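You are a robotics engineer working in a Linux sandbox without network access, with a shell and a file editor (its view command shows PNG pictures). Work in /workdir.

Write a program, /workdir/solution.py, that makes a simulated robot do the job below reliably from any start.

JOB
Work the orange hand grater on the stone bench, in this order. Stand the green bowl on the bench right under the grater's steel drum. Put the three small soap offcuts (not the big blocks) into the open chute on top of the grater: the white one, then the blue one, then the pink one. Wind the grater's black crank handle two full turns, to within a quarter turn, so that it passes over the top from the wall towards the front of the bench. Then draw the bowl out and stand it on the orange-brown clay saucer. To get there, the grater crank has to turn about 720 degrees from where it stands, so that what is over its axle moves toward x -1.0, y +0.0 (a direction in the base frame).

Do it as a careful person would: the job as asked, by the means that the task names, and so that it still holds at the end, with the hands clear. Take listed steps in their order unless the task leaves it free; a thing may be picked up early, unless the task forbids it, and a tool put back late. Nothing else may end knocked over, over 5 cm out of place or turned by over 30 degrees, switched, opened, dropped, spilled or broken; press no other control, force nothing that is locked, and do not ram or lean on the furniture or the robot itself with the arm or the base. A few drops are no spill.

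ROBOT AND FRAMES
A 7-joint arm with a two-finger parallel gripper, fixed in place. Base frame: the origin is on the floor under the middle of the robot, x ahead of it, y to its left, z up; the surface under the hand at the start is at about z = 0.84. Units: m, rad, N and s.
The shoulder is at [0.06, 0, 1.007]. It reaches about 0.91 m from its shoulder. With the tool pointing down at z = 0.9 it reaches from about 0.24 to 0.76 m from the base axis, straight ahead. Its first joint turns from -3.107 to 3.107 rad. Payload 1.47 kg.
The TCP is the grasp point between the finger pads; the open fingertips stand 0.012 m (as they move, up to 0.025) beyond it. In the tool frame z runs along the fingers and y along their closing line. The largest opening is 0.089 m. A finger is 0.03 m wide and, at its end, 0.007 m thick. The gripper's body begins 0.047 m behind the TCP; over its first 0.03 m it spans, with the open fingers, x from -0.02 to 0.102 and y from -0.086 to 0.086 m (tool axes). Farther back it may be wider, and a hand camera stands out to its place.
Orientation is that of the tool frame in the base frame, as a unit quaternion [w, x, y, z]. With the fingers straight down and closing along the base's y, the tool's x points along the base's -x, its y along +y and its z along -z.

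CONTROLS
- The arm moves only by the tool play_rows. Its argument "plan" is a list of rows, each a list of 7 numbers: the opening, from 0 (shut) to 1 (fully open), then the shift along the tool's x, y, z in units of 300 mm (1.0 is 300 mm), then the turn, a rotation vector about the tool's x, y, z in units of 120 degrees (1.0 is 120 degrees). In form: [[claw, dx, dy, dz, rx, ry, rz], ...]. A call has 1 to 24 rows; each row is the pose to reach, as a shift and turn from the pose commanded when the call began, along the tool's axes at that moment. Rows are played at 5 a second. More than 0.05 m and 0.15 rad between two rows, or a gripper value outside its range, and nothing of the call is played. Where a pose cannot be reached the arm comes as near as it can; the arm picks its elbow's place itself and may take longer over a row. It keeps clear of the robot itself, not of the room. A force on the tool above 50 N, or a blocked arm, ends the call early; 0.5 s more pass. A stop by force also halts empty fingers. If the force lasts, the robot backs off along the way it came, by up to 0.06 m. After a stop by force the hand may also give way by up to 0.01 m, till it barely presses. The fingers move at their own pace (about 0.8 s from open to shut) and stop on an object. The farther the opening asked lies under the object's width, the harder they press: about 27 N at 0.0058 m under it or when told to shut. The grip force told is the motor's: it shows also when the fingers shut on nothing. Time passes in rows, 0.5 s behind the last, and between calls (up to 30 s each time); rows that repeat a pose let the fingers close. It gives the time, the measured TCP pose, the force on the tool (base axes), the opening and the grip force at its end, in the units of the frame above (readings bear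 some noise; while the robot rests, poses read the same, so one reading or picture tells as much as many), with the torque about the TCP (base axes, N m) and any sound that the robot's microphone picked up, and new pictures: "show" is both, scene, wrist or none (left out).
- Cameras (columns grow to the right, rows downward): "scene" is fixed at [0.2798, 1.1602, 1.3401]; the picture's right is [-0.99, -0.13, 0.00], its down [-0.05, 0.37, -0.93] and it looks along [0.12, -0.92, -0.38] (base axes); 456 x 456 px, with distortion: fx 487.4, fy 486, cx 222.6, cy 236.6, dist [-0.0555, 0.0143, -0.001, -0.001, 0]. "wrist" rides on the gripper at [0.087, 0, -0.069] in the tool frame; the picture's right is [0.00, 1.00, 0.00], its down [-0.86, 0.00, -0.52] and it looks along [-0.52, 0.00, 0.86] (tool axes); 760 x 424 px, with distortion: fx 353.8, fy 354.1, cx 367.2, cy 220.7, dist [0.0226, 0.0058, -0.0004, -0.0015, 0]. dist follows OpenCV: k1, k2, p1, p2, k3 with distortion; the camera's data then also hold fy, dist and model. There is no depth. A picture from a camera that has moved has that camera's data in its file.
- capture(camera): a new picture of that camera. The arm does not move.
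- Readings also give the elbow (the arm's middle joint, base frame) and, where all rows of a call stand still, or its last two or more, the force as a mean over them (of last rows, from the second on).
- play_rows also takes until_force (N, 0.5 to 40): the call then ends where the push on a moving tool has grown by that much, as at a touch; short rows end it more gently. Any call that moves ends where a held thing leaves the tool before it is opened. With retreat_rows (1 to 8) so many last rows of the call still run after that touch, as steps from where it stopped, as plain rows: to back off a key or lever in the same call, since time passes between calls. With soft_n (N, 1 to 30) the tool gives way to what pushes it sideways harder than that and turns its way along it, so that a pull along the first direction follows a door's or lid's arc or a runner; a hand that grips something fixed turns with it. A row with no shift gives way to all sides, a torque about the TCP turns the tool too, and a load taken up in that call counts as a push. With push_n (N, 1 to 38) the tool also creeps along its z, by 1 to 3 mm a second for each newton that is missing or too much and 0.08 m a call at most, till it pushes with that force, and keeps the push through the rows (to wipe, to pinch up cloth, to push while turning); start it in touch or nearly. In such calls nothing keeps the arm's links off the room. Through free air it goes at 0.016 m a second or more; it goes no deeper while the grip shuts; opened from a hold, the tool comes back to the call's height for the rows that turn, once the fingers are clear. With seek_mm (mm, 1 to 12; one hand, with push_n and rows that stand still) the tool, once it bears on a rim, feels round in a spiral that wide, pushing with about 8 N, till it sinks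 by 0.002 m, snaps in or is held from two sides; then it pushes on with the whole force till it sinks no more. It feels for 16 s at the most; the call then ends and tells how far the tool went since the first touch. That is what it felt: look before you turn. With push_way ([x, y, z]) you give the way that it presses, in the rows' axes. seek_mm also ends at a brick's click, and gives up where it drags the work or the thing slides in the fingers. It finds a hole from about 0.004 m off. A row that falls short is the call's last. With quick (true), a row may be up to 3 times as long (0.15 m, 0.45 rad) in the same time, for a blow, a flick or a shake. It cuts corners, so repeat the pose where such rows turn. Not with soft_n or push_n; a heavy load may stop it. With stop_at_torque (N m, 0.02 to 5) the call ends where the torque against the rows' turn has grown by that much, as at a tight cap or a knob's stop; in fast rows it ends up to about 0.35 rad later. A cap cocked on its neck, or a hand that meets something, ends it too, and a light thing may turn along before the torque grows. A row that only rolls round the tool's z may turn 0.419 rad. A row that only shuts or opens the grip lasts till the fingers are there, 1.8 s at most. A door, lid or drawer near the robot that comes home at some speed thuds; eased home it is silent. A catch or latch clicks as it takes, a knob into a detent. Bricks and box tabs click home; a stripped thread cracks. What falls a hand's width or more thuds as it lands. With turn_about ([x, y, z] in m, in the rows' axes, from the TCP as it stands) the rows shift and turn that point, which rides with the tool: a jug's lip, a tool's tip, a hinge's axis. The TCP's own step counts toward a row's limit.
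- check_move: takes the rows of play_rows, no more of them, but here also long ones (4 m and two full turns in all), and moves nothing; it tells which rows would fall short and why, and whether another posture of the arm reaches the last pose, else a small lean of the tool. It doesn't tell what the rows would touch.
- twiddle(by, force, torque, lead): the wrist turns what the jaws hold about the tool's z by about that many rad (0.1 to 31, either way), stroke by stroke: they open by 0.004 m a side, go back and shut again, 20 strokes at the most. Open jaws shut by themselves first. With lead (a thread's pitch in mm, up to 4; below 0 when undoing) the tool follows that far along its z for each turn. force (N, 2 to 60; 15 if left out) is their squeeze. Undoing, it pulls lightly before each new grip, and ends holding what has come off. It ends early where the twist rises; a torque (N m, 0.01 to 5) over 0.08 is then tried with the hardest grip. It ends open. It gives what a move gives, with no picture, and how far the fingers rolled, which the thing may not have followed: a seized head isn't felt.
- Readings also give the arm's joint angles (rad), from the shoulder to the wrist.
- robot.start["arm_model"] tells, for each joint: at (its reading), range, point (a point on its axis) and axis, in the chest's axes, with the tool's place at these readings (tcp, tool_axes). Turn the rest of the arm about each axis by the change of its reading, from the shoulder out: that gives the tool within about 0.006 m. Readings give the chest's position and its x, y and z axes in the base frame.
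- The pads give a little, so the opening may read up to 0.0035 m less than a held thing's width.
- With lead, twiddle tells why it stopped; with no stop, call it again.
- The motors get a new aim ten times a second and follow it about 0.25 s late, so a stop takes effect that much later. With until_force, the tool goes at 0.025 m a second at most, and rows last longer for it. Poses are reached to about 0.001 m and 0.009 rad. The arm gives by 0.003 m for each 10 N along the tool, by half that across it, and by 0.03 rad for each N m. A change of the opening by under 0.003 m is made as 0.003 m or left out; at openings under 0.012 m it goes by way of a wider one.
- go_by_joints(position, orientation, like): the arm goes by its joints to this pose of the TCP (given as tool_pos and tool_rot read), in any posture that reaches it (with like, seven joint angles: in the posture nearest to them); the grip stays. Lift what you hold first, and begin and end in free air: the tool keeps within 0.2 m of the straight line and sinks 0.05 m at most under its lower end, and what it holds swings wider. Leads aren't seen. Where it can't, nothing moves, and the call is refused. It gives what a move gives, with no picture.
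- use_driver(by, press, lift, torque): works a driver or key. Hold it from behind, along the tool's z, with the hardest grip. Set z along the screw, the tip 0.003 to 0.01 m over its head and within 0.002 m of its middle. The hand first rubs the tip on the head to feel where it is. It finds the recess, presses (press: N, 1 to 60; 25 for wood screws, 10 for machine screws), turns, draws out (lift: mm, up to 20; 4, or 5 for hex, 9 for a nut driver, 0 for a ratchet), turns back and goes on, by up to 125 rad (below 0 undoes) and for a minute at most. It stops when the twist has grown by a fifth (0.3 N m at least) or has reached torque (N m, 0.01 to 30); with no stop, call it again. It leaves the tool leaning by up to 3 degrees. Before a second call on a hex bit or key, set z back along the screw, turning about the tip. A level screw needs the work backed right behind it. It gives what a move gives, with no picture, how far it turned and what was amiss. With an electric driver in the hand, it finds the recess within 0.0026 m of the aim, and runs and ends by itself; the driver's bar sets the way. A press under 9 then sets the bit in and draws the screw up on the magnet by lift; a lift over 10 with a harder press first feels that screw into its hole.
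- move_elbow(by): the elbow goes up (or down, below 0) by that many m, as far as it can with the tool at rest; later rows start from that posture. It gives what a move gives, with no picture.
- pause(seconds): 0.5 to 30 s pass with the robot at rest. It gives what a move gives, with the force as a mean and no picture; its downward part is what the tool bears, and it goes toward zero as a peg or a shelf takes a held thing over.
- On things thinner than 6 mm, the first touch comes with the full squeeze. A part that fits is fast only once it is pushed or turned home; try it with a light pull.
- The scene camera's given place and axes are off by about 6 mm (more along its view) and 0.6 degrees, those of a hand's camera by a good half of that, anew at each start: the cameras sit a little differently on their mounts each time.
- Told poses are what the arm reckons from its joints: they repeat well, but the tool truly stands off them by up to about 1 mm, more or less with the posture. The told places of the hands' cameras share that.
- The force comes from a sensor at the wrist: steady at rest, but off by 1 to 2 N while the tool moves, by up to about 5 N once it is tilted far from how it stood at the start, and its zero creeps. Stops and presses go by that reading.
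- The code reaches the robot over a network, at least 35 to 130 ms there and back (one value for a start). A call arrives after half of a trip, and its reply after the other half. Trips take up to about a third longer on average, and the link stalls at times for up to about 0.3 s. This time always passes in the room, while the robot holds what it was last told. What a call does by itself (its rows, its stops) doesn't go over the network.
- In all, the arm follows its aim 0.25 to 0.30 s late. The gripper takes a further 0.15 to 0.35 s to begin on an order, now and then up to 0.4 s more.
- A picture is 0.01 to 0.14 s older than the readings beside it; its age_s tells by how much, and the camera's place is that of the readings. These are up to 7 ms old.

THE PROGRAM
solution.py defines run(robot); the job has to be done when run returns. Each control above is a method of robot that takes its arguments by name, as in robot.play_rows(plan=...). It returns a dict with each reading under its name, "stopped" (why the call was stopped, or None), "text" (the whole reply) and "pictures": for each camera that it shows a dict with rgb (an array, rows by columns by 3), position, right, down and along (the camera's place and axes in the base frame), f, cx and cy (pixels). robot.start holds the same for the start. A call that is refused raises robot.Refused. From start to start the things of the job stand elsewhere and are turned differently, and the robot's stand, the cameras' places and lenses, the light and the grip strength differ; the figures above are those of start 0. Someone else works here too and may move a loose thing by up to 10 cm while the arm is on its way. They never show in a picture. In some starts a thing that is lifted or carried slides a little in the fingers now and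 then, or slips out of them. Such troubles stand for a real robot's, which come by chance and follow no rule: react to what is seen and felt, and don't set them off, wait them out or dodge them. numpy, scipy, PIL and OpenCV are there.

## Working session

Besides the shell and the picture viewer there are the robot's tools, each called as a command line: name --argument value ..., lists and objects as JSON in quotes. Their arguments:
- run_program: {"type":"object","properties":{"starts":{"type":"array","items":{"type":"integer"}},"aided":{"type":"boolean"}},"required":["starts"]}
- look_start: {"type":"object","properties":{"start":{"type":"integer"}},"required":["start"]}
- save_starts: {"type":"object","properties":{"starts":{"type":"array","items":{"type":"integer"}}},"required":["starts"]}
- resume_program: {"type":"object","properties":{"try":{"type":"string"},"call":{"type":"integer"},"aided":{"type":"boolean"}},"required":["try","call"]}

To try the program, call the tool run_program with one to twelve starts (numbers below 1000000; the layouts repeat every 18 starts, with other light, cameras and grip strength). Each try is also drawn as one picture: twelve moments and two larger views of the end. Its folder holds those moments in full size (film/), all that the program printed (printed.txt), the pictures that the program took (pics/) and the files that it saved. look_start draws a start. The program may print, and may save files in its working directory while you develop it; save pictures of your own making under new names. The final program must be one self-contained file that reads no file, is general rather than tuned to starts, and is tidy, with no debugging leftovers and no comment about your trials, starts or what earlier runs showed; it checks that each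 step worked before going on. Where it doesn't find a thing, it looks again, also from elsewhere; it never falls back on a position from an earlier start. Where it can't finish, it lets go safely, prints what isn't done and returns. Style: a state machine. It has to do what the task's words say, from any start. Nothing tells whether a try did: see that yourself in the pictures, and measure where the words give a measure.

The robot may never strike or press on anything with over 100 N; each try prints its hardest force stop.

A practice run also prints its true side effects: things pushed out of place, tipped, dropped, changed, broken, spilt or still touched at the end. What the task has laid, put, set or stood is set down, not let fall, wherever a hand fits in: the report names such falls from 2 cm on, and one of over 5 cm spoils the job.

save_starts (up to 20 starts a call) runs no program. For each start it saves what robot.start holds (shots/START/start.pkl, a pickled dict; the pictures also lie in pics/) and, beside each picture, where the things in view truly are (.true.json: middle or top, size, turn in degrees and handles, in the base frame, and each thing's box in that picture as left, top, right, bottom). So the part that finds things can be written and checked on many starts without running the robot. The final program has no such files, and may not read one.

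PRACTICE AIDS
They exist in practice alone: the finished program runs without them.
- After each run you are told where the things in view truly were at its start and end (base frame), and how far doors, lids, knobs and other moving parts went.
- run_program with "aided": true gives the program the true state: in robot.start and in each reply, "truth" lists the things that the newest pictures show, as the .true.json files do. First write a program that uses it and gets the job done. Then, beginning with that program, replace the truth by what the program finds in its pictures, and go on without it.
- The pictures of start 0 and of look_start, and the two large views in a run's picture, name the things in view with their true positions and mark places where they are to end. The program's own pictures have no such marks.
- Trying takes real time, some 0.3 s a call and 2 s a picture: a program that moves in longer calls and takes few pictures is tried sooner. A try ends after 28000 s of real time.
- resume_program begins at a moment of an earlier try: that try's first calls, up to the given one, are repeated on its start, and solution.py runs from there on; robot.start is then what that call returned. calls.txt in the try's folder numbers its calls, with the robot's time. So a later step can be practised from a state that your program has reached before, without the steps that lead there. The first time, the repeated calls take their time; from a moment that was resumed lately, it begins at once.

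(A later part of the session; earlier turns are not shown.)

```bash
cd /workdir && grep -v "capture" runs/008_start0/log.txt | cut -c1-190 | sed -n '/== place_bowl/,/!! wind/p' | sed 's/ q\[[^]]*\]//' | head -150
```

```text
== place_bowl
== pick_bowl
== pick bowl
== choose
   visit [ -0.344   0.094   0.064  90.      0.    -19.   ] open 0.027 door [-0.344  0.094  0.084] 0.1s
#21 t43 n2 [ -0.258  -0.254   0.348 -10.     39.     -0.   ] w0.0269 F[ 0.3 -0.4  1.5]   
== travel
#22 t48 n20 [ -0.362   0.062   0.168  81.      4.    -18.   ] w0.0269 F[0.2 0.1 0.6]   
#23 t49 n2 [ -0.374   0.095   0.148  90.      0.    -19.   ] w0.0269 F[0.4 0.2 1. ]   
   see bowl [-0.276  0.095  0.   ] yaw -1 s0.69 h0.06 err 1.0
   see pink offcut [-0.05 -0.22  0.  ] yaw -4 s0.96 h0.022 err 3.1
   see blue offcut [-0.312 -0.196  0.   ] yaw 42 s0.75 h0.019 err 2.1
#25 t51 n2 [ -0.361   0.094   0.106  90.     -0.    -19.   ] w0.0269 F[0.3 0.1 0.7]   
#26 t54 n12 [ -0.347   0.096   0.064  90.      0.    -19.   ] w0.0269 F[ 0.4 -0.1  0.7] 6.0  
#27 t56 n2 [ -0.347   0.096   0.064  90.     -0.    -19.   ] w0.0058 F[0.5 0.5 0.6]   
#28 t57 n2 [ -0.347   0.094   0.084  90.      0.    -19.   ] w0.0058 F[ 0.5  0.4 -0.2]   
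== choose
   visit [ -0.101   0.001   0.064  90.      0.    -19.   ] open 0.027 door [-0.161  0.001  0.084] 0.1s
== travel
#29 t59 n9 [ -0.161   0.002   0.084  90.      0.    -19.   ] w0.0058 F[ 0.  -0.2  0.2]   
== set_down
#30 t63 n13 [ -0.101   0.      0.073  90.      0.    -19.   ] w0.0058 F[ 0.   0.  -0.3] 6.0  
#31 t65 n11 [ -0.102   0.      0.063  90.      0.    -19.   ] w0.0058 F[-0.5  0.2  1.5] 3.0 stopped in row 8: the force on the tool changed by as
#32 t66 n2 [ -0.102   0.      0.062  90.      0.    -19.   ] w0.0269 F[-0.1  0.3  0.8]   
#33 t68 n3 [ -0.112   0.001   0.091  90.      0.    -19.   ] w0.0269 F[-0.1  0.3  0.7]   
#34 t69 n2 [ -0.13    0.      0.149  89.     -0.    -19.   ] w0.0269 F[0.1 0.1 0.5]   
== bowl_is_placed 0.01
   see bowl [-0.03   0.001  0.   ] yaw -2 s0.68 h0.06 err 0.8
   see pink offcut [-0.047 -0.224  0.   ] yaw -27 s0.70 h0.022 err 2.8
== feed
== pick white offcut
== choose
   visit [-0.114  0.366  0.031 -3.    22.     0.   ] open 0.058 door [-0.114  0.366  0.051] 0.1s
== travel
#36 t74 n18 [-0.148  0.368  0.115 -3.    22.    -0.   ] w0.0269 F[ 0.1 -0.4  1.1]   
#37 t76 n2 [-0.149  0.369  0.115 -3.    22.    -0.   ] w0.0579 F[ 0.2 -0.1  0.5]   
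   see white offcut [-0.111  0.365  0.   ] yaw -3 s1.00 h0.016 err 1.9
#39 t78 n2 [-0.131  0.367  0.073 -3.    22.     0.   ] w0.0579 F[-0.3 -0.2  0.8]   
#40 t81 n12 [-0.114  0.365  0.03  -4.    22.    -0.   ] w0.0579 F[0.2 0.5 0.6] 6.0  
#41 t83 n2 [-0.114  0.365  0.031 -4.    22.    -0.   ] w0.0339 F[-0.4  0.   1.2]   
#42 t84 n2 [-0.114  0.365  0.052 -4.    22.     0.   ] w0.0339 F[0.  0.  0.3]   
== drop_in_chute 0.015
== travel
#43 t88 n16 [-0.003  0.13   0.325 -0.    22.    -0.   ] w0.0339 F[ 0.8  0.6 -0.5]   
#44 t90 n6 [-0.003  0.015  0.326  0.    22.    -0.   ] w0.0339 F[0.8 0.4 0.5]   
#45 t91 n3 [-0.003  0.015  0.319  0.    22.    -0.   ] w0.0339 F[-0.1  0.6  0.3] 3.0  
#46 t96 n23 [-0.003  0.016  0.279  0.    22.     1.   ] w0.0339 F[-0.4  0.1  0.8] 3.0 stopped in row 23: the force on the tool changed by as much
#47 t98 n2 [-0.003  0.016  0.279  0.    22.     1.   ] w0.0400 F[-0.2  0.1  0.4]   
#48 t100 n6 [-0.003  0.016  0.331  0.    22.     1.   ] w0.0400 F[0.2 0.5 0.6]   
== push_to_wall 1 0.3839724354387525
#49 t102 n2 [-0.003  0.016  0.331  0.    22.     1.   ] w0.0883 F[0.  0.1 0.7]   
#50 t104 n1 [ 0.001  0.036  0.301 -0.    22.     0.   ] w0.0883 F[0.1 0.  0.5]   
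#51 t108 n16 [ 0.001  0.036  0.269  0.    22.    -0.   ] w0.0883 F[0.1 0.2 1. ] 3.0  
#52 t113 n22 [ 0.001  0.063  0.269  0.    22.    -0.   ] w0.0890 F[ 0.2 -0.7  0.8] 3.0 stopped in row 22: the force on the tool changed by as muc
#53 t114 n1 [ 0.002  0.061  0.27   0.    22.    -0.   ] w0.0883 F[0.  0.  0.7]   
#54 t115 n3 [ 0.001  0.061  0.308  0.    22.    -0.   ] w0.0883 F[0.  0.2 0.4]   
#55 t116 n2 [-0.022  0.061  0.364  0.    22.    -0.   ] w0.0883 F[0.6 0.8 0.5]   
== feed
== pick blue offcut
== choose
   visit [  -0.307   -0.195    0.031 -140.      22.       0.   ] open 0.058 door [-0.307 -0.195  0.051] 0.2s
#57 t118 n2 [-0.022  0.061  0.365 -0.    22.    -0.   ] w0.0576 F[ 0.3  0.3 -0.1]   
== travel
#58 t124 n24 [  -0.28    -0.174    0.223 -140.      22.       0.   ] w0.0576 F[-0.5 -0.4  0.9]   
#59 t126 n3 [  -0.28    -0.173    0.116 -140.      22.      -0.   ] w0.0576 F[-0.4 -0.1  0.4]   
   see blue offcut [-0.31  -0.198  0.   ] yaw 40 s1.00 h0.019 err 1.0
#61 t128 n2 [  -0.295   -0.186    0.073 -140.      22.      -0.   ] w0.0576 F[-0.3 -0.2  0.6]   
#62 t131 n12 [  -0.308   -0.197    0.031 -140.      22.       0.   ] w0.0576 F[-0.6 -0.1  1.1] 6.0  
#63 t133 n2 [  -0.308   -0.197    0.031 -140.      22.       0.   ] w0.0339 F[-0.3 -0.2  3.5]   
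#64 t134 n2 [  -0.308   -0.196    0.051 -140.      22.       0.   ] w0.0339 F[0.1 0.1 0.1]   
== drop_in_chute -0.015
== travel
#65 t140 n24 [-0.014 -0.133  0.315 -6.    22.    -0.   ] w0.0339 F[ 0.6 -0.1 -0.5]   
#66 t141 n1 [-0.003 -0.131  0.326  0.    22.    -0.   ] w0.0339 F[-0.1  0.2  0.5]   
#67 t142 n6 [-0.004 -0.015  0.327 -0.    22.    -0.   ] w0.0339 F[ 0.  -0.1  0.2]   
#68 t144 n3 [-0.003 -0.015  0.318 -0.    22.    -0.   ] w0.0339 F[0.3 0.8 0.1] 3.0  
#69 t149 n22 [-0.003 -0.015  0.279  0.    22.    -0.   ] w0.0339 F[0.2 0.  1.5] 3.0 stopped in row 22: the force on the tool changed by as much a
#70 t150 n2 [-0.003 -0.015  0.279  0.    22.    -0.   ] w0.0400 F[0.3 0.1 1.1]   
#71 t152 n6 [-0.003 -0.015  0.331  0.    22.    -0.   ] w0.0400 F[-0.9  0.8  0.7]   
== push_to_wall -1 0.3839724354387525
#72 t154 n2 [-0.003 -0.015  0.331  0.    22.     0.   ] w0.0890 F[-0.1  0.4  0.3]   
#73 t155 n1 [ 0.001 -0.037  0.301 -0.    22.    -0.   ] w0.0890 F[0.8 0.3 1.2]   
#74 t158 n15 [ 0.002 -0.037  0.272 -0.    22.    -0.   ] w0.0890 F[0.  0.5 0.7] 3.0  
#75 t164 n22 [ 0.001 -0.064  0.273  0.    22.     0.   ] w0.0890 F[0.  1.3 1.1] 3.0 stopped in row 22: the force on the tool changed by as much a
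#76 t164 n1 [ 0.001 -0.06   0.273  0.    22.     0.   ] w0.0890 F[ 0.3 -0.2  0.7]   
#77 t166 n3 [ 0.001 -0.061  0.313  0.    22.     0.   ] w0.0890 F[0.5 0.3 0.4]   
#78 t167 n2 [-0.022 -0.062  0.369  0.    22.     0.   ] w0.0890 F[0.8 0.3 0.9]   
== feed
== pick pink offcut
== choose
   visit [-0.054 -0.22   0.037 -4.    22.     0.   ] open 0.058 door [-0.054 -0.22   0.057] 0.2s
#80 t168 n2 [-0.022 -0.062  0.369  0.    22.     0.   ] w0.0579 F[0.5 0.2 0.6]   
== travel
#81 t172 n13 [-0.087 -0.217  0.12  -4.    22.     0.   ] w0.0579 F[0.6 0.1 0.5]   
   see pink offcut [-0.047 -0.223  0.   ] yaw -5 s0.98 h0.022 err 1.7
#83 t173 n2 [-0.066 -0.221  0.078 -5.    22.     0.   ] w0.0579 F[-0.2  0.   0.9]   
#84 t176 n12 [-0.05  -0.223  0.038 -5.    22.    -0.   ] w0.0579 F[0.  0.  1.2] 6.0  
#85 t178 n2 [-0.05  -0.223  0.038 -5.    22.    -0.   ] w0.0339 F[-0.3  0.2  1. ]   
#86 t179 n2 [-0.05  -0.223  0.057 -5.    22.    -0.   ] w0.0339 F[-0.3  0.3  0.5]   
== drop_in_chute 0.0
== travel
#87 t182 n12 [-0.003 -0.13   0.332 -0.    22.     0.   ] w0.0339 F[ 0.4  0.3 -0.3]   
#88 t184 n7 [-0.004  0.001  0.333  0.    22.     0.   ] w0.0339 F[0.3 0.2 0.5]   
#89 t186 n3 [-0.004 -0.001  0.324  0.    22.     0.   ] w0.0339 F[0.2 0.1 0.2] 3.0  
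#90 t189 n14 [-0.003  0.     0.297 -0.    22.    -0.   ] w0.0339 F[0.4 0.5 1.2] 3.0  
#91 t190 n2 [-0.003  0.     0.297 -0.    22.    -0.   ] w0.0400 F[0.3 0.4 1.1]   
#92 t192 n4 [-0.004  0.     0.337 -0.    22.    -0.   ] w0.0400 F[0.3 1.3 0.7]   
#93 t193 n2 [-0.026  0.001  0.392 -0.    22.    -0.   ] w0.0400 F[-0.3  0.1  0.3]   
#94 t194 n2 [-0.026  0.001  0.393 -0.    22.    -0.   ] w0.0883 F[0.5 0.4 0.5]   
== check_grater
#96 t197 n8 [-0.218 -0.001  0.174  0.    76.     0.   ] w0.0883 F[ 0.3 -0.5  2.5]   
== bowl_is_placed 0.015
   see bowl [-0.031  0.     0.   ] yaw -2 s0.94 h0.06 err 1.4
== wind
== look_at_crank
#99 t200 n8 [-0.083 -0.099  0.404 -0.    43.    -0.   ] w0.0883 F[0.2 0.9 2.1]   
#101 t203 n8 [-0.176 -0.164  0.331 20.    76.    -0.   ] w0.0883 F[0.2 0.1 1.2]   
== read_crank
   crank 0.0
#103 t205 n2 [-0.176 -0.164  0.332 20.    76.    -0.   ] w0.0496 F[ 0.7 -0.1  2. ]   
== travel
#104 move_elbow {'by': 0.15} [ 0.419 -1.065 -0.328  2.854  0.621  0.017 -0.92 ] None
!! travel Trouble('there is no clear way')
!! wind Trouble('there is no clear way')
```

```bash
cd /workdir; wc -l src/*.py dev/*.py; cat src/1_geometry.py src/2_planning.py
```

```text
  209 src/1_geometry.py
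  226 src/2_planning.py
   89 src/3_arm.py
  352 src/4_vision.py
  308 src/5_hands.py
  317 src/6_job.py
   40 dev/base.py
   26 dev/cal.py
   19 dev/cam.py
   23 dev/collect.py
   16 dev/data.py
   36 dev/ex1.py
   50 dev/ex2.py
   20 dev/ex3.py
   15 dev/ex4.py
   10 dev/mont.py
   30 dev/mot.py
   11 dev/off.py
   12 dev/show.py
   25 dev/t_things.py
   16 dev/t_white.py
   66 dev/tail.py
   11 dev/truth.py
 1927 total
"""Grate three soap offcuts into the green bowl and stand the bowl on the saucer.

A pose is (x, y, z, yaw, pitch, lean) in the base frame. At zero angles the fingers point down
and the hand camera is on the +x side. Pitch tips the fingers about their closing line towards
the camera's side; lean tips them along the closing line.

The grater's frame has its origin on the bench under the middle of the chute, with u towards
the wall, v to the left and h up.
"""
import itertools
from dataclasses import dataclass, replace
from functools import cached_property

import cv2
import numpy as np
from scipy.ndimage import map_coordinates
from scipy.optimize import least_squares
from scipy.spatial.transform import Rotation

rad = np.radians

BENCH_Z = 0.84
FULL_OPENING = 0.089
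FINGER_HALF_WIDTH = 0.015
CAMERA_PLACE = np.array([0.087, 0.0, -0.069])
CAMERA_TILT = rad(31.2)

# The grater, in its own frame.
CHUTE_OUTER = (0.042, 0.058)
CHUTE_INNER = (0.038, 0.054)
CHUTE_BOTTOM, CHUTE_TOP = 0.2465, 0.275
DRUM_TOP = 0.248
SPOUT_U = -0.03
AXLE_H = 0.2
CRANK_RADIUS = 0.08
HANDLE_V = (-0.148, -0.08)
HANDLE_WIDTH = 0.026

# Keep-out boxes (u, u, v, v, h, h) of the grater and the other fittings of its bench.
FITTINGS = [
    (-0.048, 0.065, -0.058, 0.058, 0.172, 0.275),  # drum and chute
    (-0.039, 0.065, -0.058, 0.058, 0.150, 0.172),  # the drum's underside
    (-0.050, 0.065, 0.044, 0.058, 0.138, 0.172),  # side plate
    (-0.050, 0.000, -0.026, 0.026, 0.143, 0.155),  # spout
    (-0.017, 0.017, -0.080, -0.058, 0.183, 0.217),  # hub
    (0.065, 0.190, -0.032, 0.032, 0.180, 0.250),  # neck
    (0.110, 0.190, -0.032, 0.090, 0.000, 0.180),  # post and counter
    (0.072, 0.215, -0.068, 0.068, 0.000, 0.015),  # foot plate
    (0.000, 0.240, -0.420, -0.258, 0.220, 0.320),  # doser
    (0.000, 0.085, -0.380, -0.300, 0.155, 0.220),  # its nozzle
    (-0.035, 0.000, -0.300, -0.270, 0.235, 0.270),  # its gate lever
    (0.045, 0.240, -0.425, -0.255, 0.320, 0.620),  # its hopper
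    (-0.025, 0.170, -0.420, -0.385, 0.320, 0.450),  # its lever
    (-0.029, 0.220, 0.230, 0.402, 0.000, 0.020),  # press plate
    (0.075, 0.240, 0.265, 0.375, 0.000, 0.550),  # press lever
    (-0.030, 0.240, 0.500, 0.800, 0.000, 0.270),  # melter
    (-0.140, 0.000, 0.590, 0.680, 0.080, 0.230),  # its tap
    (0.030, 0.240, -0.250, 1.500, 0.580, 0.900),  # shelf
    (0.235, 0.500, -1.500, 1.500, 0.000, 1.000),  # wall
]
WORK_AREA = (-0.42, 0.2, -0.5, 0.66)


@dataclass(frozen=True)
class Shape:
    """A convex thing: outlines of (height, half length, half width, corner radius)."""
    levels: tuple

    @property
    def height(self):
        return self.levels[-1][0]

    @property
    def half(self):
        return np.max(self.levels, axis=0)[1:3]

    @property
    def corner(self):
        return np.max(self.levels, axis=0)[3]

    @property
    def is_round(self):
        return self.corner >= self.half[0]

    @cached_property
    def points(self):
        angles = np.linspace(0, 2 * np.pi, 48, endpoint=False) + np.pi / 48
        c, s = np.cos(angles), np.sin(angles)
        return np.vstack([np.c_[np.sign(c) * (a - r) + r * c, np.sign(s) * (b - r) + r * s,
                                np.full(48, h)] for h, a, b, r in self.levels])


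def turned_shape(*profile):
    return Shape(tuple((h, r, r, r) for h, r in profile))


def bar_shape(length, width, height, edge=0.005):
    return Shape(tuple((h, length / 2 - inset, width / 2 - inset, edge - inset)
                       for h, inset in ((0, 0.8 * edge), (0.3 * edge, 0.3 * edge), (edge, 0),
                                        (height - edge, 0), (height - 0.3 * edge, 0.3 * edge),
                                        (height, 0.8 * edge))))


OFFCUT_LENGTH, OFFCUT_WIDTH = 0.05, 0.034
OFFCUTS = ("white offcut", "blue offcut", "pink offcut")
BOWL_WALL_LEAN = rad(19)
SAUCER_FLOOR = 0.007
CHUTE = Shape(((CHUTE_BOTTOM, *CHUTE_OUTER, 0), (CHUTE_TOP, *CHUTE_OUTER, 0)))
HANDLE = Shape(tuple((HANDLE_WIDTH / 2 * (1 - np.cos(angle)), np.ptp(HANDLE_V) / 2,
                      HANDLE_WIDTH / 2 * np.sin(angle), 0) for angle in np.linspace(0, np.pi, 7)))
CUP = turned_shape((0, 0.031), (0.08, 0.0395))
BLOCK = bar_shape(0.086, 0.056, 0.039, edge=0.003)
# Each thing's colour and shape; tall ones come first because they hide the others.
KINDS = {
    "red cup": ("red", CUP),
    "blue cup": ("blue", CUP),
    "bowl": ("green", turned_shape((0, 0.031), (0.01, 0.0435), (0.02, 0.0515), (0.03, 0.0575),
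                                   (0.045, 0.064), (0.06, 0.069))),
    "green block": ("lime", BLOCK),
    "pink block": ("pink", BLOCK),
    "saucer": ("clay", turned_shape((0, 0.04), (0.013, 0.063))),
    "pink offcut": ("pink", bar_shape(OFFCUT_LENGTH, OFFCUT_WIDTH, 0.022)),
    "blue offcut": ("blue", bar_shape(OFFCUT_LENGTH, OFFCUT_WIDTH, 0.019)),
    "white offcut": ("white", bar_shape(OFFCUT_LENGTH, OFFCUT_WIDTH, 0.016)),
    "white block": ("white", BLOCK),
}


def wrap(angle):
    return (angle + np.pi) % (2 * np.pi) - np.pi


def heading(angle):
    return np.array([np.cos(angle), np.sin(angle), 0.0])


def about_z(angle):
    c, s = np.cos(angle), np.sin(angle)
    return np.array([[c, -s, 0], [s, c, 0], [0, 0, 1]])


def axes(pose):
    """The tool's x, y and z as columns."""
    cp, sp, cl, sl = np.cos(pose[4]), np.sin(pose[4]), np.cos(pose[5]), np.sin(pose[5])
    lean = np.array([[1, 0, 0], [0, cl, -sl], [0, sl, cl]])
    pitch = np.array([[cp, 0, sp], [0, -1, 0], [sp, 0, -cp]])
    return about_z(pose[3]) @ lean @ pitch


def shifted(pose, shift):
    return np.r_[pose[:3] + shift, pose[3:]]


def raised(pose, height):
    return shifted(pose, (0, 0, height))


def backed(pose, distance):
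    return shifted(pose, -distance * axes(pose)[:, 2])


def pose_with(point, place, yaw, pitch=0.0, lean=0.0):
    """The pose that brings a point of the tool frame to a place."""
    pose = np.r_[place, yaw, pitch, lean]
    return shifted(pose, -axes(pose) @ point)


def viewing_pose(target, distance, yaw, slant=0.0):
    """The pose whose camera looks at a target, slanting from the vertical along the yaw."""
    along = heading(yaw) * np.sin(slant) - np.array([0, 0, np.cos(slant)])
    return pose_with(CAMERA_PLACE, target - distance * along, yaw, CAMERA_TILT + slant)


def fingertip(opening):
    """How far the fingertips stand beyond the TCP."""
    return np.sqrt(0.055 ** 2 - (opening / 2 - 0.009) ** 2) - 0.03


@dataclass(frozen=True)
class Place:
    """An upright frame: where the grater stands, or a thing's foot."""
    origin: np.ndarray
    yaw: float

    def to_base(self, points):
        return np.asarray(points, float) @ about_z(self.yaw).T + self.origin

    def to_local(self, points):
        return (np.asarray(points, float) - self.origin) @ about_z(self.yaw)

    def at_height(self, height):
        return Place(self.origin + (0, 0, height), self.yaw)


@dataclass(frozen=True)
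class Thing(Place):
    shape: Shape
    score: float = 1.0

    def distance_to(self, point):
        return np.linalg.norm(self.origin[:2] - point[:2])

    def prisms(self):
        """Upright prisms (middle, yaw, half sizes, corner radius) that hold the thing."""
        shape = self.shape
        levels = shape.levels if shape.is_round else \
            ((0,), (shape.height, *shape.half, shape.corner))
        return [[*self.origin[:2], self.origin[2] + (low[0] + high[0]) / 2, self.yaw, *high[1:3],
                 (high[0] - low[0]) / 2, high[3]] for low, high in zip(levels, levels[1:])]


# ---------------------------------------------------------------------------- planning

class Kinematics:
    """The arm's joints, from the model that comes with the start."""

    def __init__(self, start):
        model = start["arm_model"]
        chest, turn = np.array(start["chest position"]), np.array(start["chest axes"]).T
        self.rest, self.limits = np.array(model["at"]), np.array(model["range"])
        self.points = np.array(model["point"]) @ turn.T + chest
        self.joint_axes = np.array(model["axis"]) @ turn.T
        self.joint_axes /= np.linalg.norm(self.joint_axes, axis=1, keepdims=True)
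        self.tcp = turn @ model["tcp"] + chest
        self.tool = turn @ np.array(model["tool_axes"]).T
        self.shoulder = self.points[0]

    def azimuth(self, point):
        return np.arctan2(point[1] - self.shoulder[1], point[0] - self.shoulder[0])

    def forward(self, joints):
        """The TCP, the tool's axes, and each joint's point and axis."""
        turn, shift = np.eye(3), np.zeros(3)
        points, joint_axes = np.empty((7, 3)), np.empty((7, 3))
        for i in range(7):
            points[i], joint_axes[i] = turn @ self.points[i] + shift, turn @ self.joint_axes[i]
            step = cv2.Rodrigues(joint_axes[i] * (joints[i] - self.rest[i]))[0]
            turn, shift = step @ turn, step @ (shift - points[i]) + points[i]
        return turn @ self.tcp + shift, turn @ self.tool, points, joint_axes

    def follow(self, joints, pose, steps=6):
        """Joints for a pose by the least change, as the arm picks them, and what is missing."""
        wanted = axes(pose)
        for _ in range(steps):
            tcp, tool, points, joint_axes = self.forward(joints)
            error = np.r_[pose[:3] - tcp, 0.3 * cv2.Rodrigues(wanted @ tool.T)[0].ravel()]
            if np.linalg.norm(error) < 5e-4:
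                break
            jacobian = np.vstack([np.cross(joint_axes, tcp - points).T, 0.3 * joint_axes.T])
            change = jacobian.T @ np.linalg.solve(jacobian @ jacobian.T + 1e-4 * np.eye(6), error)
            joints = joints + change * min(1.0, 0.3 / np.abs(change).max())
        return joints, np.linalg.norm(error), points, joint_axes

    def slack(self, joints):
        """The angle left to the nearest joint limit or to the stretched elbow."""
        return min((joints - self.limits[:, 0]).min(), (self.limits[:, 1] - joints).min(),
                   joints[3] - 0.7)


def finger_balls(opening):
    """Balls (x, y, z, radius) in the tool frame that fill the fingers."""
    tip = fingertip(opening)
    return np.array([(x, side * (opening / 2 + radius), tip - depth, radius)
                     for side in (-1, 1) for x in (-0.011, 0, 0.011)
                     for depth, radius in ((0.003, 0.004), (0.016, 0.007), (0.027, 0.007),
                                           (0.038, 0.007))])


def hand_balls(opening):
    """The same for the knuckles, the body, its connector box and the camera."""
    swing = np.arccos((opening / 2 - 0.009) / 0.055) - rad(25.5)
    knuckle = np.array([0.035 + 0.046 * np.cos(swing), -0.091 + 0.046 * np.sin(swing)])
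    root = np.array([opening / 2 + 0.012, fingertip(opening) - 0.05])
    balls = [(0, side * y, z, 0.011) for side in (-1, 1)
             for y, z in (knuckle, (knuckle + root) / 2, root)]
    balls += [(x, y, -0.058, 0.012) for x in (-0.011, 0.011) for y in np.linspace(-0.043, 0.043, 6)]
    balls += [(x, y, z, 0.02) for z, half in ((-0.08, 0.009), (-0.105, 0.014), (-0.13, 0.018))
              for x in (-half, half) for y in np.linspace(-0.034, 0.034, 4)]
    balls += [(-0.047, y, z, 0.013) for y in (-0.008, 0.008) for z in (-0.09, -0.108)]
    balls += [(0, 0, z, 0.044) for z in (-0.165, -0.2, -0.24)]
    balls += [(0.087, 0, -0.076, 0.02), (0.068, 0, -0.095, 0.009), (0.05, 0, -0.11, 0.009)]
    return np.array(balls)


def load_balls(thing, pose):
    """The same for a thing that the tool holds at this pose."""
    points = (thing.to_base(thing.shape.points[::3]) - pose[:3]) @ axes(pose)
    return np.c_[points, np.zeros(len(points))]


def placed(balls, pose):
    return np.c_[balls[:, :3] @ axes(pose).T + pose[:3], balls[:, 3]]


def arm_balls(points, joint_axes):
    """Balls in the base frame that fill the wrist and the forearm."""
    elbow, wrist = points[3], points[5]
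    middles = [wrist + offset * joint_axes[5] for offset in (-0.04, 0, 0.04)]
    middles += [wrist - offset * joint_axes[4] for offset in (0.07, 0.14, 0.21)]
    middles += [(elbow + middles[-1]) / 2, elbow]
    return np.c_[middles, np.full(len(middles), 0.058)]


def gaps(prisms, points):
    """Each point's distance from the nearest of some upright prisms with rounded corners."""
    if not len(prisms):
        return np.ones(len(points))
    offset = points[:, None] - prisms[:, :3]
    c, s, corner = np.cos(prisms[:, 3]), np.sin(prisms[:, 3]), prisms[:, 7]
    a = np.abs(offset[..., 0] * c + offset[..., 1] * s) - prisms[:, 4] + corner
    b = np.abs(offset[..., 1] * c - offset[..., 0] * s) - prisms[:, 5] + corner
    side = np.hypot(np.maximum(a, 0), np.maximum(b, 0)) + np.minimum(np.maximum(a, b), 0) - corner
    up = np.abs(offset[..., 2]) - prisms[:, 6]
    gap = np.hypot(np.maximum(side, 0), np.maximum(up, 0)) + np.minimum(np.maximum(side, up), 0)
    return gap.min(axis=1)


def gap_to(prisms, balls):
    return (gaps(prisms, balls[:, :3]) - balls[:, 3]).min()


def between(start, waypoints, step=0.04, turn=0.13, pivot=np.zeros(3)):
    """Poses in short steps through the waypoints; the tool point `pivot` goes straight."""
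    poses = []
    for end in waypoints:
        a, b = (shifted(pose, axes(pose) @ pivot) for pose in (start, end))
        angle = np.abs(b[3:] - a[3:]).sum()
        length = np.linalg.norm(b[:3] - a[:3]) + angle * np.linalg.norm(pivot)
        count = int(np.ceil(max(length / step, angle / turn, 1)))
        for k in range(1, count + 1):
            middle = a + (b - a) * k / count
            poses.append(pose_with(pivot, middle[:3], *middle[3:]))
        start = end
    return poses


class Room:
    """What is known to stand where, and how much room a move leaves."""

    ROOMY = 0.02

    def __init__(self, kinematics):
        self.kinematics = kinematics
        self.grater = None
        self.crank_angle = 0.0
        self.things = {}

    def on_handle(self, angle, v):
        """A point of the handle's axis; the angle grows from the wall's side over the top."""
        return self.grater.to_base((CRANK_RADIUS * np.cos(angle), v,
                                    AXLE_H + CRANK_RADIUS * np.sin(angle)))

    def handle(self, angle):
        foot = self.on_handle(angle, np.mean(HANDLE_V)) - (0, 0, HANDLE_WIDTH / 2)
        return Thing(foot, self.grater.yaw + np.pi / 2, HANDLE)

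    def spot(self):
        return self.grater.to_base((SPOUT_U, 0, 0))

    def obstacles(self, without=(), extra=()):
        things = [thing for name, thing in self.things.items() if name not in without]
        prisms = [prism for thing in (*things, *extra) for prism in thing.prisms()]
        if self.grater is not None:
            for box in np.reshape(FITTINGS, (-1, 3, 2)):
                prisms.append([*self.grater.to_base(box.mean(axis=1)), self.grater.yaw,
                               *(box[:, 1] - box[:, 0]) / 2, 0])
            if "handle" not in without:
                prisms += self.handle(self.crank_angle).prisms()
        return np.reshape(prisms, (-1, 8))

    def hand_room(self, poses, opening, obstacles, load=None):
        """The least gap that the hand and its load leave at these poses."""
        bench = BENCH_Z if self.grater is None else self.grater.origin[2]
        column = [*self.kinematics.shoulder[:2], bench, 0, 0.075, 0.075, 0.25, 0.075]
        ends = finger_balls(opening) if load is None else np.vstack([finger_balls(opening), load])
        body = hand_balls(opening)
        ends, body = (np.vstack([placed(balls, pose) for pose in poses]) for balls in (ends, body))
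        return min(gap_to(np.vstack([obstacles, column]), np.vstack([ends, body])),
                   (body[:, 2] - body[:, 3]).min() - bench)

    def arm_room(self, joints, poses, obstacles):
        """The least gap of the arm's links, or less where it runs short of reach or joint
        travel; and the joints at the end."""
        bench = BENCH_Z if self.grater is None else self.grater.origin[2]
        enough = min(0.15, self.kinematics.slack(joints) - 0.01)
        room, balls = 1.0, []
        for pose in poses:
            joints, missing, points, joint_axes = self.kinematics.follow(joints, pose)
            slack = self.kinematics.slack(joints)
            if missing > 0.003 or slack < enough - 0.1:
                return -1.0, joints
            room = min(room, self.ROOMY + 0.15 * (slack - enough))
            balls.append(arm_balls(points, joint_axes))
        balls = np.vstack(balls)
        return min(room, gap_to(obstacles, balls), (balls[:, 2] - balls[:, 3]).min() - bench), joints

    def unwound(self, pose):
        """The same pose, with the yaw that keeps the last joint within its half turn."""
        azimuth = self.kinematics.azimuth(pose)
        return np.r_[pose[:3], azimuth + wrap(pose[3] - azimuth), pose[4:]]

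    def detours(self, start, end):
        """Ways from one pose to another, the plainest first."""
        yield [end]
        for lift in (0.02, 0.05, 0.1, 0.2):
            level = max(start[2], end[2], min(start[2], end[2]) + lift)
            yield [raised(start, level - start[2]), raised(end, level - end[2]), end]
            if self.grater is None:
                continue
            for lane in (-0.17, -0.26):
                a, b = (shifted(pose, heading(self.grater.yaw)
                                * min(0, lane - self.grater.to_local(pose[:3])[0]))
                        for pose in (start, end))
                a, b = (raised(pose, max(0, min(start[2], end[2]) + lift - pose[2]))
                        for pose in (a, b))
                yield [a, b, end]
                yield [a, raised(b, level - b[2]), end]
                yield [np.r_[(a[:3] + b[:3]) / 2, (start[3:] + end[3:]) / 2], end]
                yield [np.r_[a[:3], end[3:]], b, end]

    def route(self, joints, start, end, opening, obstacles, load=None, pivot=np.zeros(3)):
        """The first roomy way, or else the roomiest: (gap, waypoints, joints at the end)."""
        wanted = min(self.ROOMY, self.hand_room([start, end], opening, obstacles, load) - 0.002)
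        best = (-1.0, [end], joints)
        for waypoints in self.detours(start, end):
            room = self.hand_room(between(start, waypoints, 0.02, pivot=pivot), opening,
                                  obstacles, load)
            if room <= max(best[0], min(0.0, wanted)):
                continue
            arm, last = self.arm_room(joints, between(start, waypoints, pivot=pivot), obstacles)
            if min(room, arm) > best[0]:
                best = (min(room, arm), waypoints, last)
            if best[0] >= wanted:
                break
        return best
```

```bash
cd /workdir; cat src/3_arm.py src/5_hands.py
```

```text
# ---------------------------------------------------------------------------- moving

class Trouble(Exception):
    """A step didn't work; the state machine decides what to do next."""


class OutOfReach(Trouble):
    """No grasp on a thing leaves room for the hand."""

    def __init__(self, name):
        super().__init__(f"the hand doesn't fit round the {name}")


class Arm:
    """Plays poses on the robot and keeps its latest readings."""

    ROWS_PER_CALL = 24

    def __init__(self, robot):
        self.robot = robot
        self.reading = robot.start
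        self.kinematics = Kinematics(robot.start)
        self.opening = FULL_OPENING
        azimuth = self.kinematics.azimuth(self.reading["tool_pos"])
        self.pose = self.measured(azimuth - self.joints[6])

    @property
    def joints(self):
        return np.array(self.reading["joint angles"])

    @property
    def width(self):
        return self.reading["opening"]

    def measured(self, near_yaw):
        w, x, y, z = self.reading["tool_rot"]
        turn = Rotation.from_quat([x, y, z, w]) * Rotation.from_rotvec([np.pi, 0, 0])
        yaw, lean, pitch = turn.as_euler("ZXY")
        return np.r_[self.reading["tool_pos"], near_yaw + wrap(yaw - near_yaw), -pitch, lean]

    def play(self, poses, loaded=False, **options):
        """Plays one call; returns why it stopped, or None. Under a load the arm gives, so the
        next rows then count from the last pose asked instead of the measured one."""
        tool = axes(self.pose)
        plan = [[self.opening / FULL_OPENING, *(pose[:3] - self.pose[:3]) @ tool / 0.3,
                 *Rotation.from_matrix(tool.T @ axes(pose)).as_rotvec() / rad(120)]
                for pose in poses]
        self.reading = self.robot.play_rows(plan=np.array(plan).tolist(), **options)
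        stopped = self.reading["stopped"]
        if loaded and not stopped:
            self.pose = poses[-1]
        else:
            self.pose = self.measured((self.pose[3] + poses[-1][3]) / 2)
        return stopped

    def move(self, *waypoints, step=0.04, turn=0.13, pivot=np.zeros(3), **options):
        """Goes through the waypoints; returns why it stopped short, or None."""
        poses = between(self.pose, waypoints, step, turn, pivot)
        while poses:
            count = 1
            while count < min(len(poses), self.ROWS_PER_CALL) and \
                    np.abs(poses[count][3:] - self.pose[3:]).sum() < 2.6:
                count += 1
            part, poses = poses[:count], poses[count:]
            if stopped := self.play(part, **options):
                return stopped
            if np.linalg.norm(self.pose[:3] - part[-1][:3]) > 0.012 or \
                    np.abs(self.pose[3:] - part[-1][3:]).max() > 0.06:
                return "the arm fell short"
            if poses:
                poses = between(self.pose, poses[:1], 0.048, 0.145) + poses[1:]
        return None

    def go(self, *waypoints, **options):
        """A move that is expected to meet nothing."""
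        if stopped := self.move(*waypoints, **options):
            raise Trouble(stopped)

    def grip(self, opening):
        closing, self.opening = opening < self.opening, opening
        self.play([self.pose] * 2, loaded=closing)

    def raise_elbow(self):
        """Brings the elbow back up where it has wandered to a side."""
        if abs(self.joints[2] * np.sin(self.joints[1])) > 0.35:
            self.reading = self.robot.move_elbow(by=0.15)
            self.pose = self.measured(self.pose[3])


# ---------------------------------------------------------------------------- handling

@dataclass(frozen=True)
class Grasp:
    """A way to hold a thing: the tool's `point` lies at `offset` from the thing's foot, in axes
    that turn with the hand's yaw, and the thing is turned by `twist` against that yaw."""
    point: tuple
    offset: tuple
    pitch: float
    lean: float
    width: float
    opening: float
    twist: float = 0.0

    def pose(self, foot, yaw):
        return pose_with(self.point, foot + about_z(yaw) @ self.offset, yaw, self.pitch, self.lean)

    def foot(self):
        """The thing's foot in the tool frame."""
        pose = self.pose(np.zeros(3), 0.0)
        return -pose[:3] @ axes(pose)

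    def load(self, shape):
        return load_balls(Thing(np.zeros(3), self.twist, shape), self.pose(np.zeros(3), 0.0))


def rim_grasps(grater):
    """(penalty, grasp, yaw) round the bowl's rim; those on the bench's front side are best."""
    for side, turn in itertools.product((1, -1), range(-180, 180, 15)):
        grasp = Grasp((0, 0, 0.003), (0, side * 0.0705, 0.061), 0.0, -side * BOWL_WALL_LEAN,
                      0.006, 0.027)
        yield 3e-5 * abs(turn), grasp, grater.yaw + side * np.pi / 2 + rad(turn)


def bar_grasps(bar, depth, for_chute):
    """(penalty, grasp, yaw) for an offcut, with the fingers' lowest corners at most `depth` under
    its top. Closing squares it up. For the chute it is held across its width, at a mild pitch."""
    pitches = (22, 12, 30) if for_chute else (22, 12, 0, 30, 42, 55)
    for across, pitch, slant, margin, back in itertools.product(
            (1,) if for_chute else (1, 0), pitches, (0, -18, 18, -32, 32), (0.024, 0.012), (0, 1)):
        width, length = 2 * bar.shape.half[across], 2 * bar.shape.half[1 - across]
        if not across and abs(slant) > 20:
            continue
        penalty = 2e-4 * abs(pitch - 22) + 2e-4 * abs(slant) + 0.3 * (0.024 - margin) \
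            + (0 if across else 0.004)
        pitch, slant = rad(pitch), rad(slant)
        grasp = Grasp((-FINGER_HALF_WIDTH, 0, fingertip(width)),
                      (0.016 * np.sin(pitch) - FINGER_HALF_WIDTH * np.cos(pitch), 0,
                       max(0.003, bar.shape.height - depth)), pitch, 0.0, width,
                      width * np.cos(slant) + 0.8 * length * abs(np.sin(slant)) + margin,
                      0.0 if across else np.pi / 2)
        yield penalty, grasp, bar.yaw - grasp.twist + back * np.pi + slant


@dataclass(frozen=True)
class Visit:
    """Where the hand takes or leaves a thing. The empty hand comes and goes along its fingers;
    with the thing it passes through the poses of `door`, listed from the inside out."""
    grasp: Grasp
    pose: np.ndarray
    door: list


class Hands:
    """Looks for things, picks them up and sets them down."""

    STAND_OFF = 0.09
    LEAST_GAP = 0.002
    TOUCH = 3.0

    def __init__(self, robot):
        self.arm = Arm(robot)
        self.room = Room(self.arm.kinematics)
        self.eyes = Eyes(robot, self.arm, self.room)
        self.on_bench = list(KINDS)
        self.name = self.shape = self.grasp = None

    # Getting about

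    def plan(self, pose, obstacles, opening):
        """The room's route from where the arm is, with whatever it holds."""
        if self.grasp is None:
            return self.room.route(self.arm.joints, self.arm.pose, pose, opening, obstacles)
        return self.room.route(self.arm.joints, self.arm.pose, pose, self.grasp.width, obstacles,
                               self.grasp.load(self.shape), self.grasp.foot())

    def reach(self, pose):
        """Goes to a pose if there is a clear way; tells whether there was."""
        self.arm.raise_elbow()
        pose, obstacles = self.room.unwound(pose), self.room.obstacles()
        gap, waypoints, _ = self.plan(pose, obstacles, self.arm.opening)
        here = self.room.hand_room([self.arm.pose], self.arm.width, obstacles)
        if gap < min(self.LEAST_GAP, here - 0.002):
            return False
        if self.grasp is None:
            self.arm.go(*waypoints)
        else:
            self.arm.go(*waypoints, step=0.025, turn=0.1, pivot=self.grasp.foot())
            self.check_hold()
        return True

    def travel(self, pose):
        if not self.reach(pose):
            raise Trouble("there is no clear way")

    def set_opening(self, opening):
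        if abs(opening - self.arm.opening) > 0.001:
            self.arm.grip(opening)

    # Looking

    def look_from(self, u, v, h, distance, turn, slant):
        """A hand picture of a point in the grater's frame, or None where the arm can't go."""
        grater = self.room.grater
        pose = viewing_pose(grater.to_base((u, v, h)), distance, grater.yaw + rad(turn), rad(slant))
        if not self.reach(pose):
            return None
        if self.grasp is None:
            self.set_opening(FULL_OPENING)
        return self.eyes.hand_view()

    def survey(self, names, least=1):
        """Looks over the bench, from more and more places, until these things are found."""
        places = [(-0.24, 0, 0, 0.54, 0, -6), (-0.19, 0.3, 0, 0.42, 25, 12),
                  (-0.17, -0.27, 0, 0.46, -10, 8), (-0.02, 0, 0, 0.36, 0, 42),
                  (-0.02, 0.13, 0, 0.36, -25, 35), (-0.02, -0.13, 0, 0.36, 25, 35),
                  (-0.02, -0.33, 0, 0.36, -15, 38), (-0.28, 0.05, 0, 0.33, 70, 0),
                  (-0.25, -0.3, 0, 0.33, -70, 0), (-0.15, 0.42, 0, 0.36, 45, 30)]
        things = self.room.things
        for count, place in enumerate(places, 1):
            if view := self.look_from(*place):
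                self.eyes.scan(view, self.on_bench)
            if count >= least and all(name in things and things[name].score > 0.88 - 0.04 * count
                                      for name in names):
                return
        missing = [name for name in names if name not in things]
        self.eyes.tumbled.update(missing)
        if missing:
            raise Trouble(f"the {' and the '.join(missing)} can't be seen")

    def locate(self, name):
        if name not in self.room.things:
            self.survey([name])
        return self.room.things[name]

    def sight(self, name):
        """Finds a thing anew from where the hand is; None if it isn't to be seen from here."""
        known = self.room.things.pop(name, None)
        view = self.eyes.hand_view()
        height = 0.0 if known is None else known.origin[2] - self.room.grater.origin[2]
        thing = self.eyes.find(view, name, height)
        if thing:
            self.room.things[name] = thing
        self.eyes.scan(view, [other for other in self.on_bench if other != name])
        return thing

    # Choosing a grasp

    def doorway(self, pose, grasp, load, obstacles):
        """The best short way out into the open with a load: (gap, poses)."""
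        ways = []
        for lift, out, yaw in itertools.product((0.02, 0.04), (0, 0.06, 0.12),
                                                (self.room.grater.yaw, pose[3])):
            door = [raised(pose, 0.01), shifted(raised(pose, lift), -out * heading(yaw))]
            gap = self.room.hand_room(between(door[0], door, 0.008), grasp.width, obstacles, load)
            open_space = self.room.hand_room(door[1:], grasp.width, obstacles, load)
            ways.append((min(gap, 0.008) + 0.5 * min(open_space, 0.02) - 0.02 * (out + lift),
                         gap, door))
        return max(ways, key=lambda way: way[0])[1:]

    def choose(self, foot, shape, options, obstacles):
        """The best of the (penalty, grasp, yaw) that leaves room and is in reach; or None."""
        rated = []
        for penalty, grasp, yaw in options:
            pose = self.room.unwound(grasp.pose(foot, yaw))
            line = between(backed(pose, self.STAND_OFF), [pose], 0.01)
            gap = self.room.hand_room(line, grasp.opening, obstacles)
            if gap >= self.LEAST_GAP:
                rated.append((penalty - min(gap, 0.015), grasp, pose))
        for _, grasp, pose in sorted(rated, key=lambda option: option[0])[:60]:
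            gap, door = self.doorway(pose, grasp, grasp.load(shape), obstacles)
            if gap <= 0:
                continue
            way = [backed(pose, self.STAND_OFF), pose, *door]
            way = way if self.grasp is None else way[::-1]
            gap, _, joints = self.plan(way[0], obstacles, grasp.opening)
            if gap >= self.LEAST_GAP and \
                    self.room.arm_room(joints, between(way[0], way[1:]), obstacles)[0] > 0.005:
                return Visit(grasp, pose, door)
        return None

    # Taking and leaving

    def pick(self, name, grasps):
        """Takes a thing by one of `grasps(thing)`, after a last look from close by."""
        for _ in range(5):
            thing = self.locate(name)
            visit = self.choose(thing.origin, thing.shape, grasps(thing),
                                self.room.obstacles([name]))
            if visit is None:
                raise OutOfReach(name)
            grasp = visit.grasp
            if grasp.opening < self.arm.opening:
                self.set_opening(grasp.opening)
            self.travel(backed(visit.pose, self.STAND_OFF))
            self.set_opening(grasp.opening)
            seen = self.sight(name)
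            if seen is None or seen.shape != thing.shape:
                continue
            turn = 0.0 if seen.shape.is_round else wrap(2 * (seen.yaw - thing.yaw)) / 2
            pose = grasp.pose(seen.origin, visit.pose[3] + turn)
            if seen.distance_to(thing.origin) < 0.012 and abs(turn) < rad(12) and \
                    self.room.hand_room([pose], grasp.opening, self.room.obstacles([name])) > 0:
                break
        else:
            raise Trouble(f"the {name} isn't where it was seen")

        self.arm.go(backed(pose, 0.045))
        self.arm.go(pose, step=0.004, until_force=2 * self.TOUCH)
        self.arm.grip(0.0)
        del self.room.things[name]
        if abs(self.arm.width - grasp.width) > 0.0035:
            self.arm.grip(grasp.opening)
            raise Trouble(f"the fingers didn't close on the {name} as they should")
        self.name, self.shape, self.grasp = name, seen.shape, grasp
        self.on_bench.remove(name)
        self.arm.go(*(step + pose - visit.pose for step in visit.door), step=0.012)
        self.check_hold()

    def holds(self):
        return self.grasp is not None and self.arm.width > self.grasp.width - 0.0035

    def check_hold(self):
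        if not self.holds():
            raise Trouble(f"the {self.name} slipped out of the fingers")

    def lower(self, pose):
        """Comes down to a pose until something touches; tells how far above it that was."""
        self.arm.move(pose, step=0.002, until_force=self.TOUCH)
        return self.arm.pose[2] - pose[2]

    def let_go(self, opening):
        self.arm.grip(opening)
        self.name = self.shape = self.grasp = None

    def forget_load(self):
        """Notes that the held thing is back on the bench, in a place to be found."""
        self.on_bench = [name for name in KINDS if name == self.name or name in self.on_bench]
        self.name = self.shape = self.grasp = None

    def visit_for(self, foot, without=()):
        """How to set the held thing down at a place, with as little turning as will do."""
        options = [(2e-5 * abs(turn), self.grasp, self.arm.pose[3] + rad(turn))
                   for turn in range(-180, 180, 15)]
        return self.choose(foot, self.shape, options, self.room.obstacles(without))

    def set_down(self, visit):
        """Sets the held thing down from the outer end of a visit's door, and backs off."""
        name, shape, grasp = self.name, self.shape, self.grasp
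        self.arm.go(visit.door[0], step=0.005, until_force=2 * self.TOUCH)
        self.lower(raised(visit.pose, -0.012))
        self.check_hold()
        foot = visit.pose[:3] + axes(visit.pose) @ grasp.foot()
        self.arm.grip(grasp.opening)
        self.forget_load()
        self.room.things[name] = Thing(foot, visit.pose[3] + grasp.twist, shape)
        self.arm.go(backed(self.arm.pose, 0.03), step=0.01)
        self.arm.go(backed(visit.pose, self.STAND_OFF))

    def put_aside(self):
        """Sets the held thing down on a free part of the bench, away from the grater."""
        grater = self.room.grater
        bowl_in_place = Thing(self.room.spot(), 0.0, KINDS["bowl"][1])
        places = grater.to_base([(u, v, 0) for u in np.arange(-0.31, -0.16, 0.02)
                                 for v in np.arange(-0.24, 0.4, 0.02)])
        space = gaps(self.room.obstacles(extra=[bowl_in_place]), places + (0, 0, 0.03)) \
            - self.shape.half[0]
        to_shoulder = np.linalg.norm(places[:, :2] - self.arm.kinematics.shoulder[:2], axis=1)
        merit = np.minimum(space, 0.075) + 0.3 * np.minimum(to_shoulder, 0.4) \
            - 0.05 * np.linalg.norm(places - self.arm.pose[:3], axis=1)
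        for foot in places[np.argsort(-merit)][:40:4]:
            if visit := self.visit_for(foot):
                self.travel(visit.door[-1])
                self.set_down(visit)
                return
        raise Trouble(f"there is no free place for the {self.name}")

    def get_clear(self):
        """After a trouble: sets down what is held and draws the hand back."""
        if self.grasp is not None:
            self.arm.grip(0.0)
            if self.holds():
                self.arm.move(raised(self.arm.pose, 0.012), step=0.004, until_force=self.TOUCH)
                self.put_aside()
                return
            self.eyes.tumbled.add(self.name)
            self.forget_load()
        if self.arm.opening < self.arm.width - 0.002:
            self.arm.grip(self.arm.width + 0.012)
        obstacles = self.room.obstacles()
        ways = [backed(self.arm.pose, 0.08), raised(self.arm.pose, 0.08)]
        if self.room.grater is not None:
            ways.append(shifted(raised(self.arm.pose, 0.03), -0.08 * heading(self.room.grater.yaw)))
        way = max(ways, key=lambda pose: min(0.005, self.room.hand_room(
            between(self.arm.pose, [pose], 0.01)[1:], self.arm.width, obstacles)))
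        self.arm.move(way, step=0.005, until_force=4 * self.TOUCH)
```

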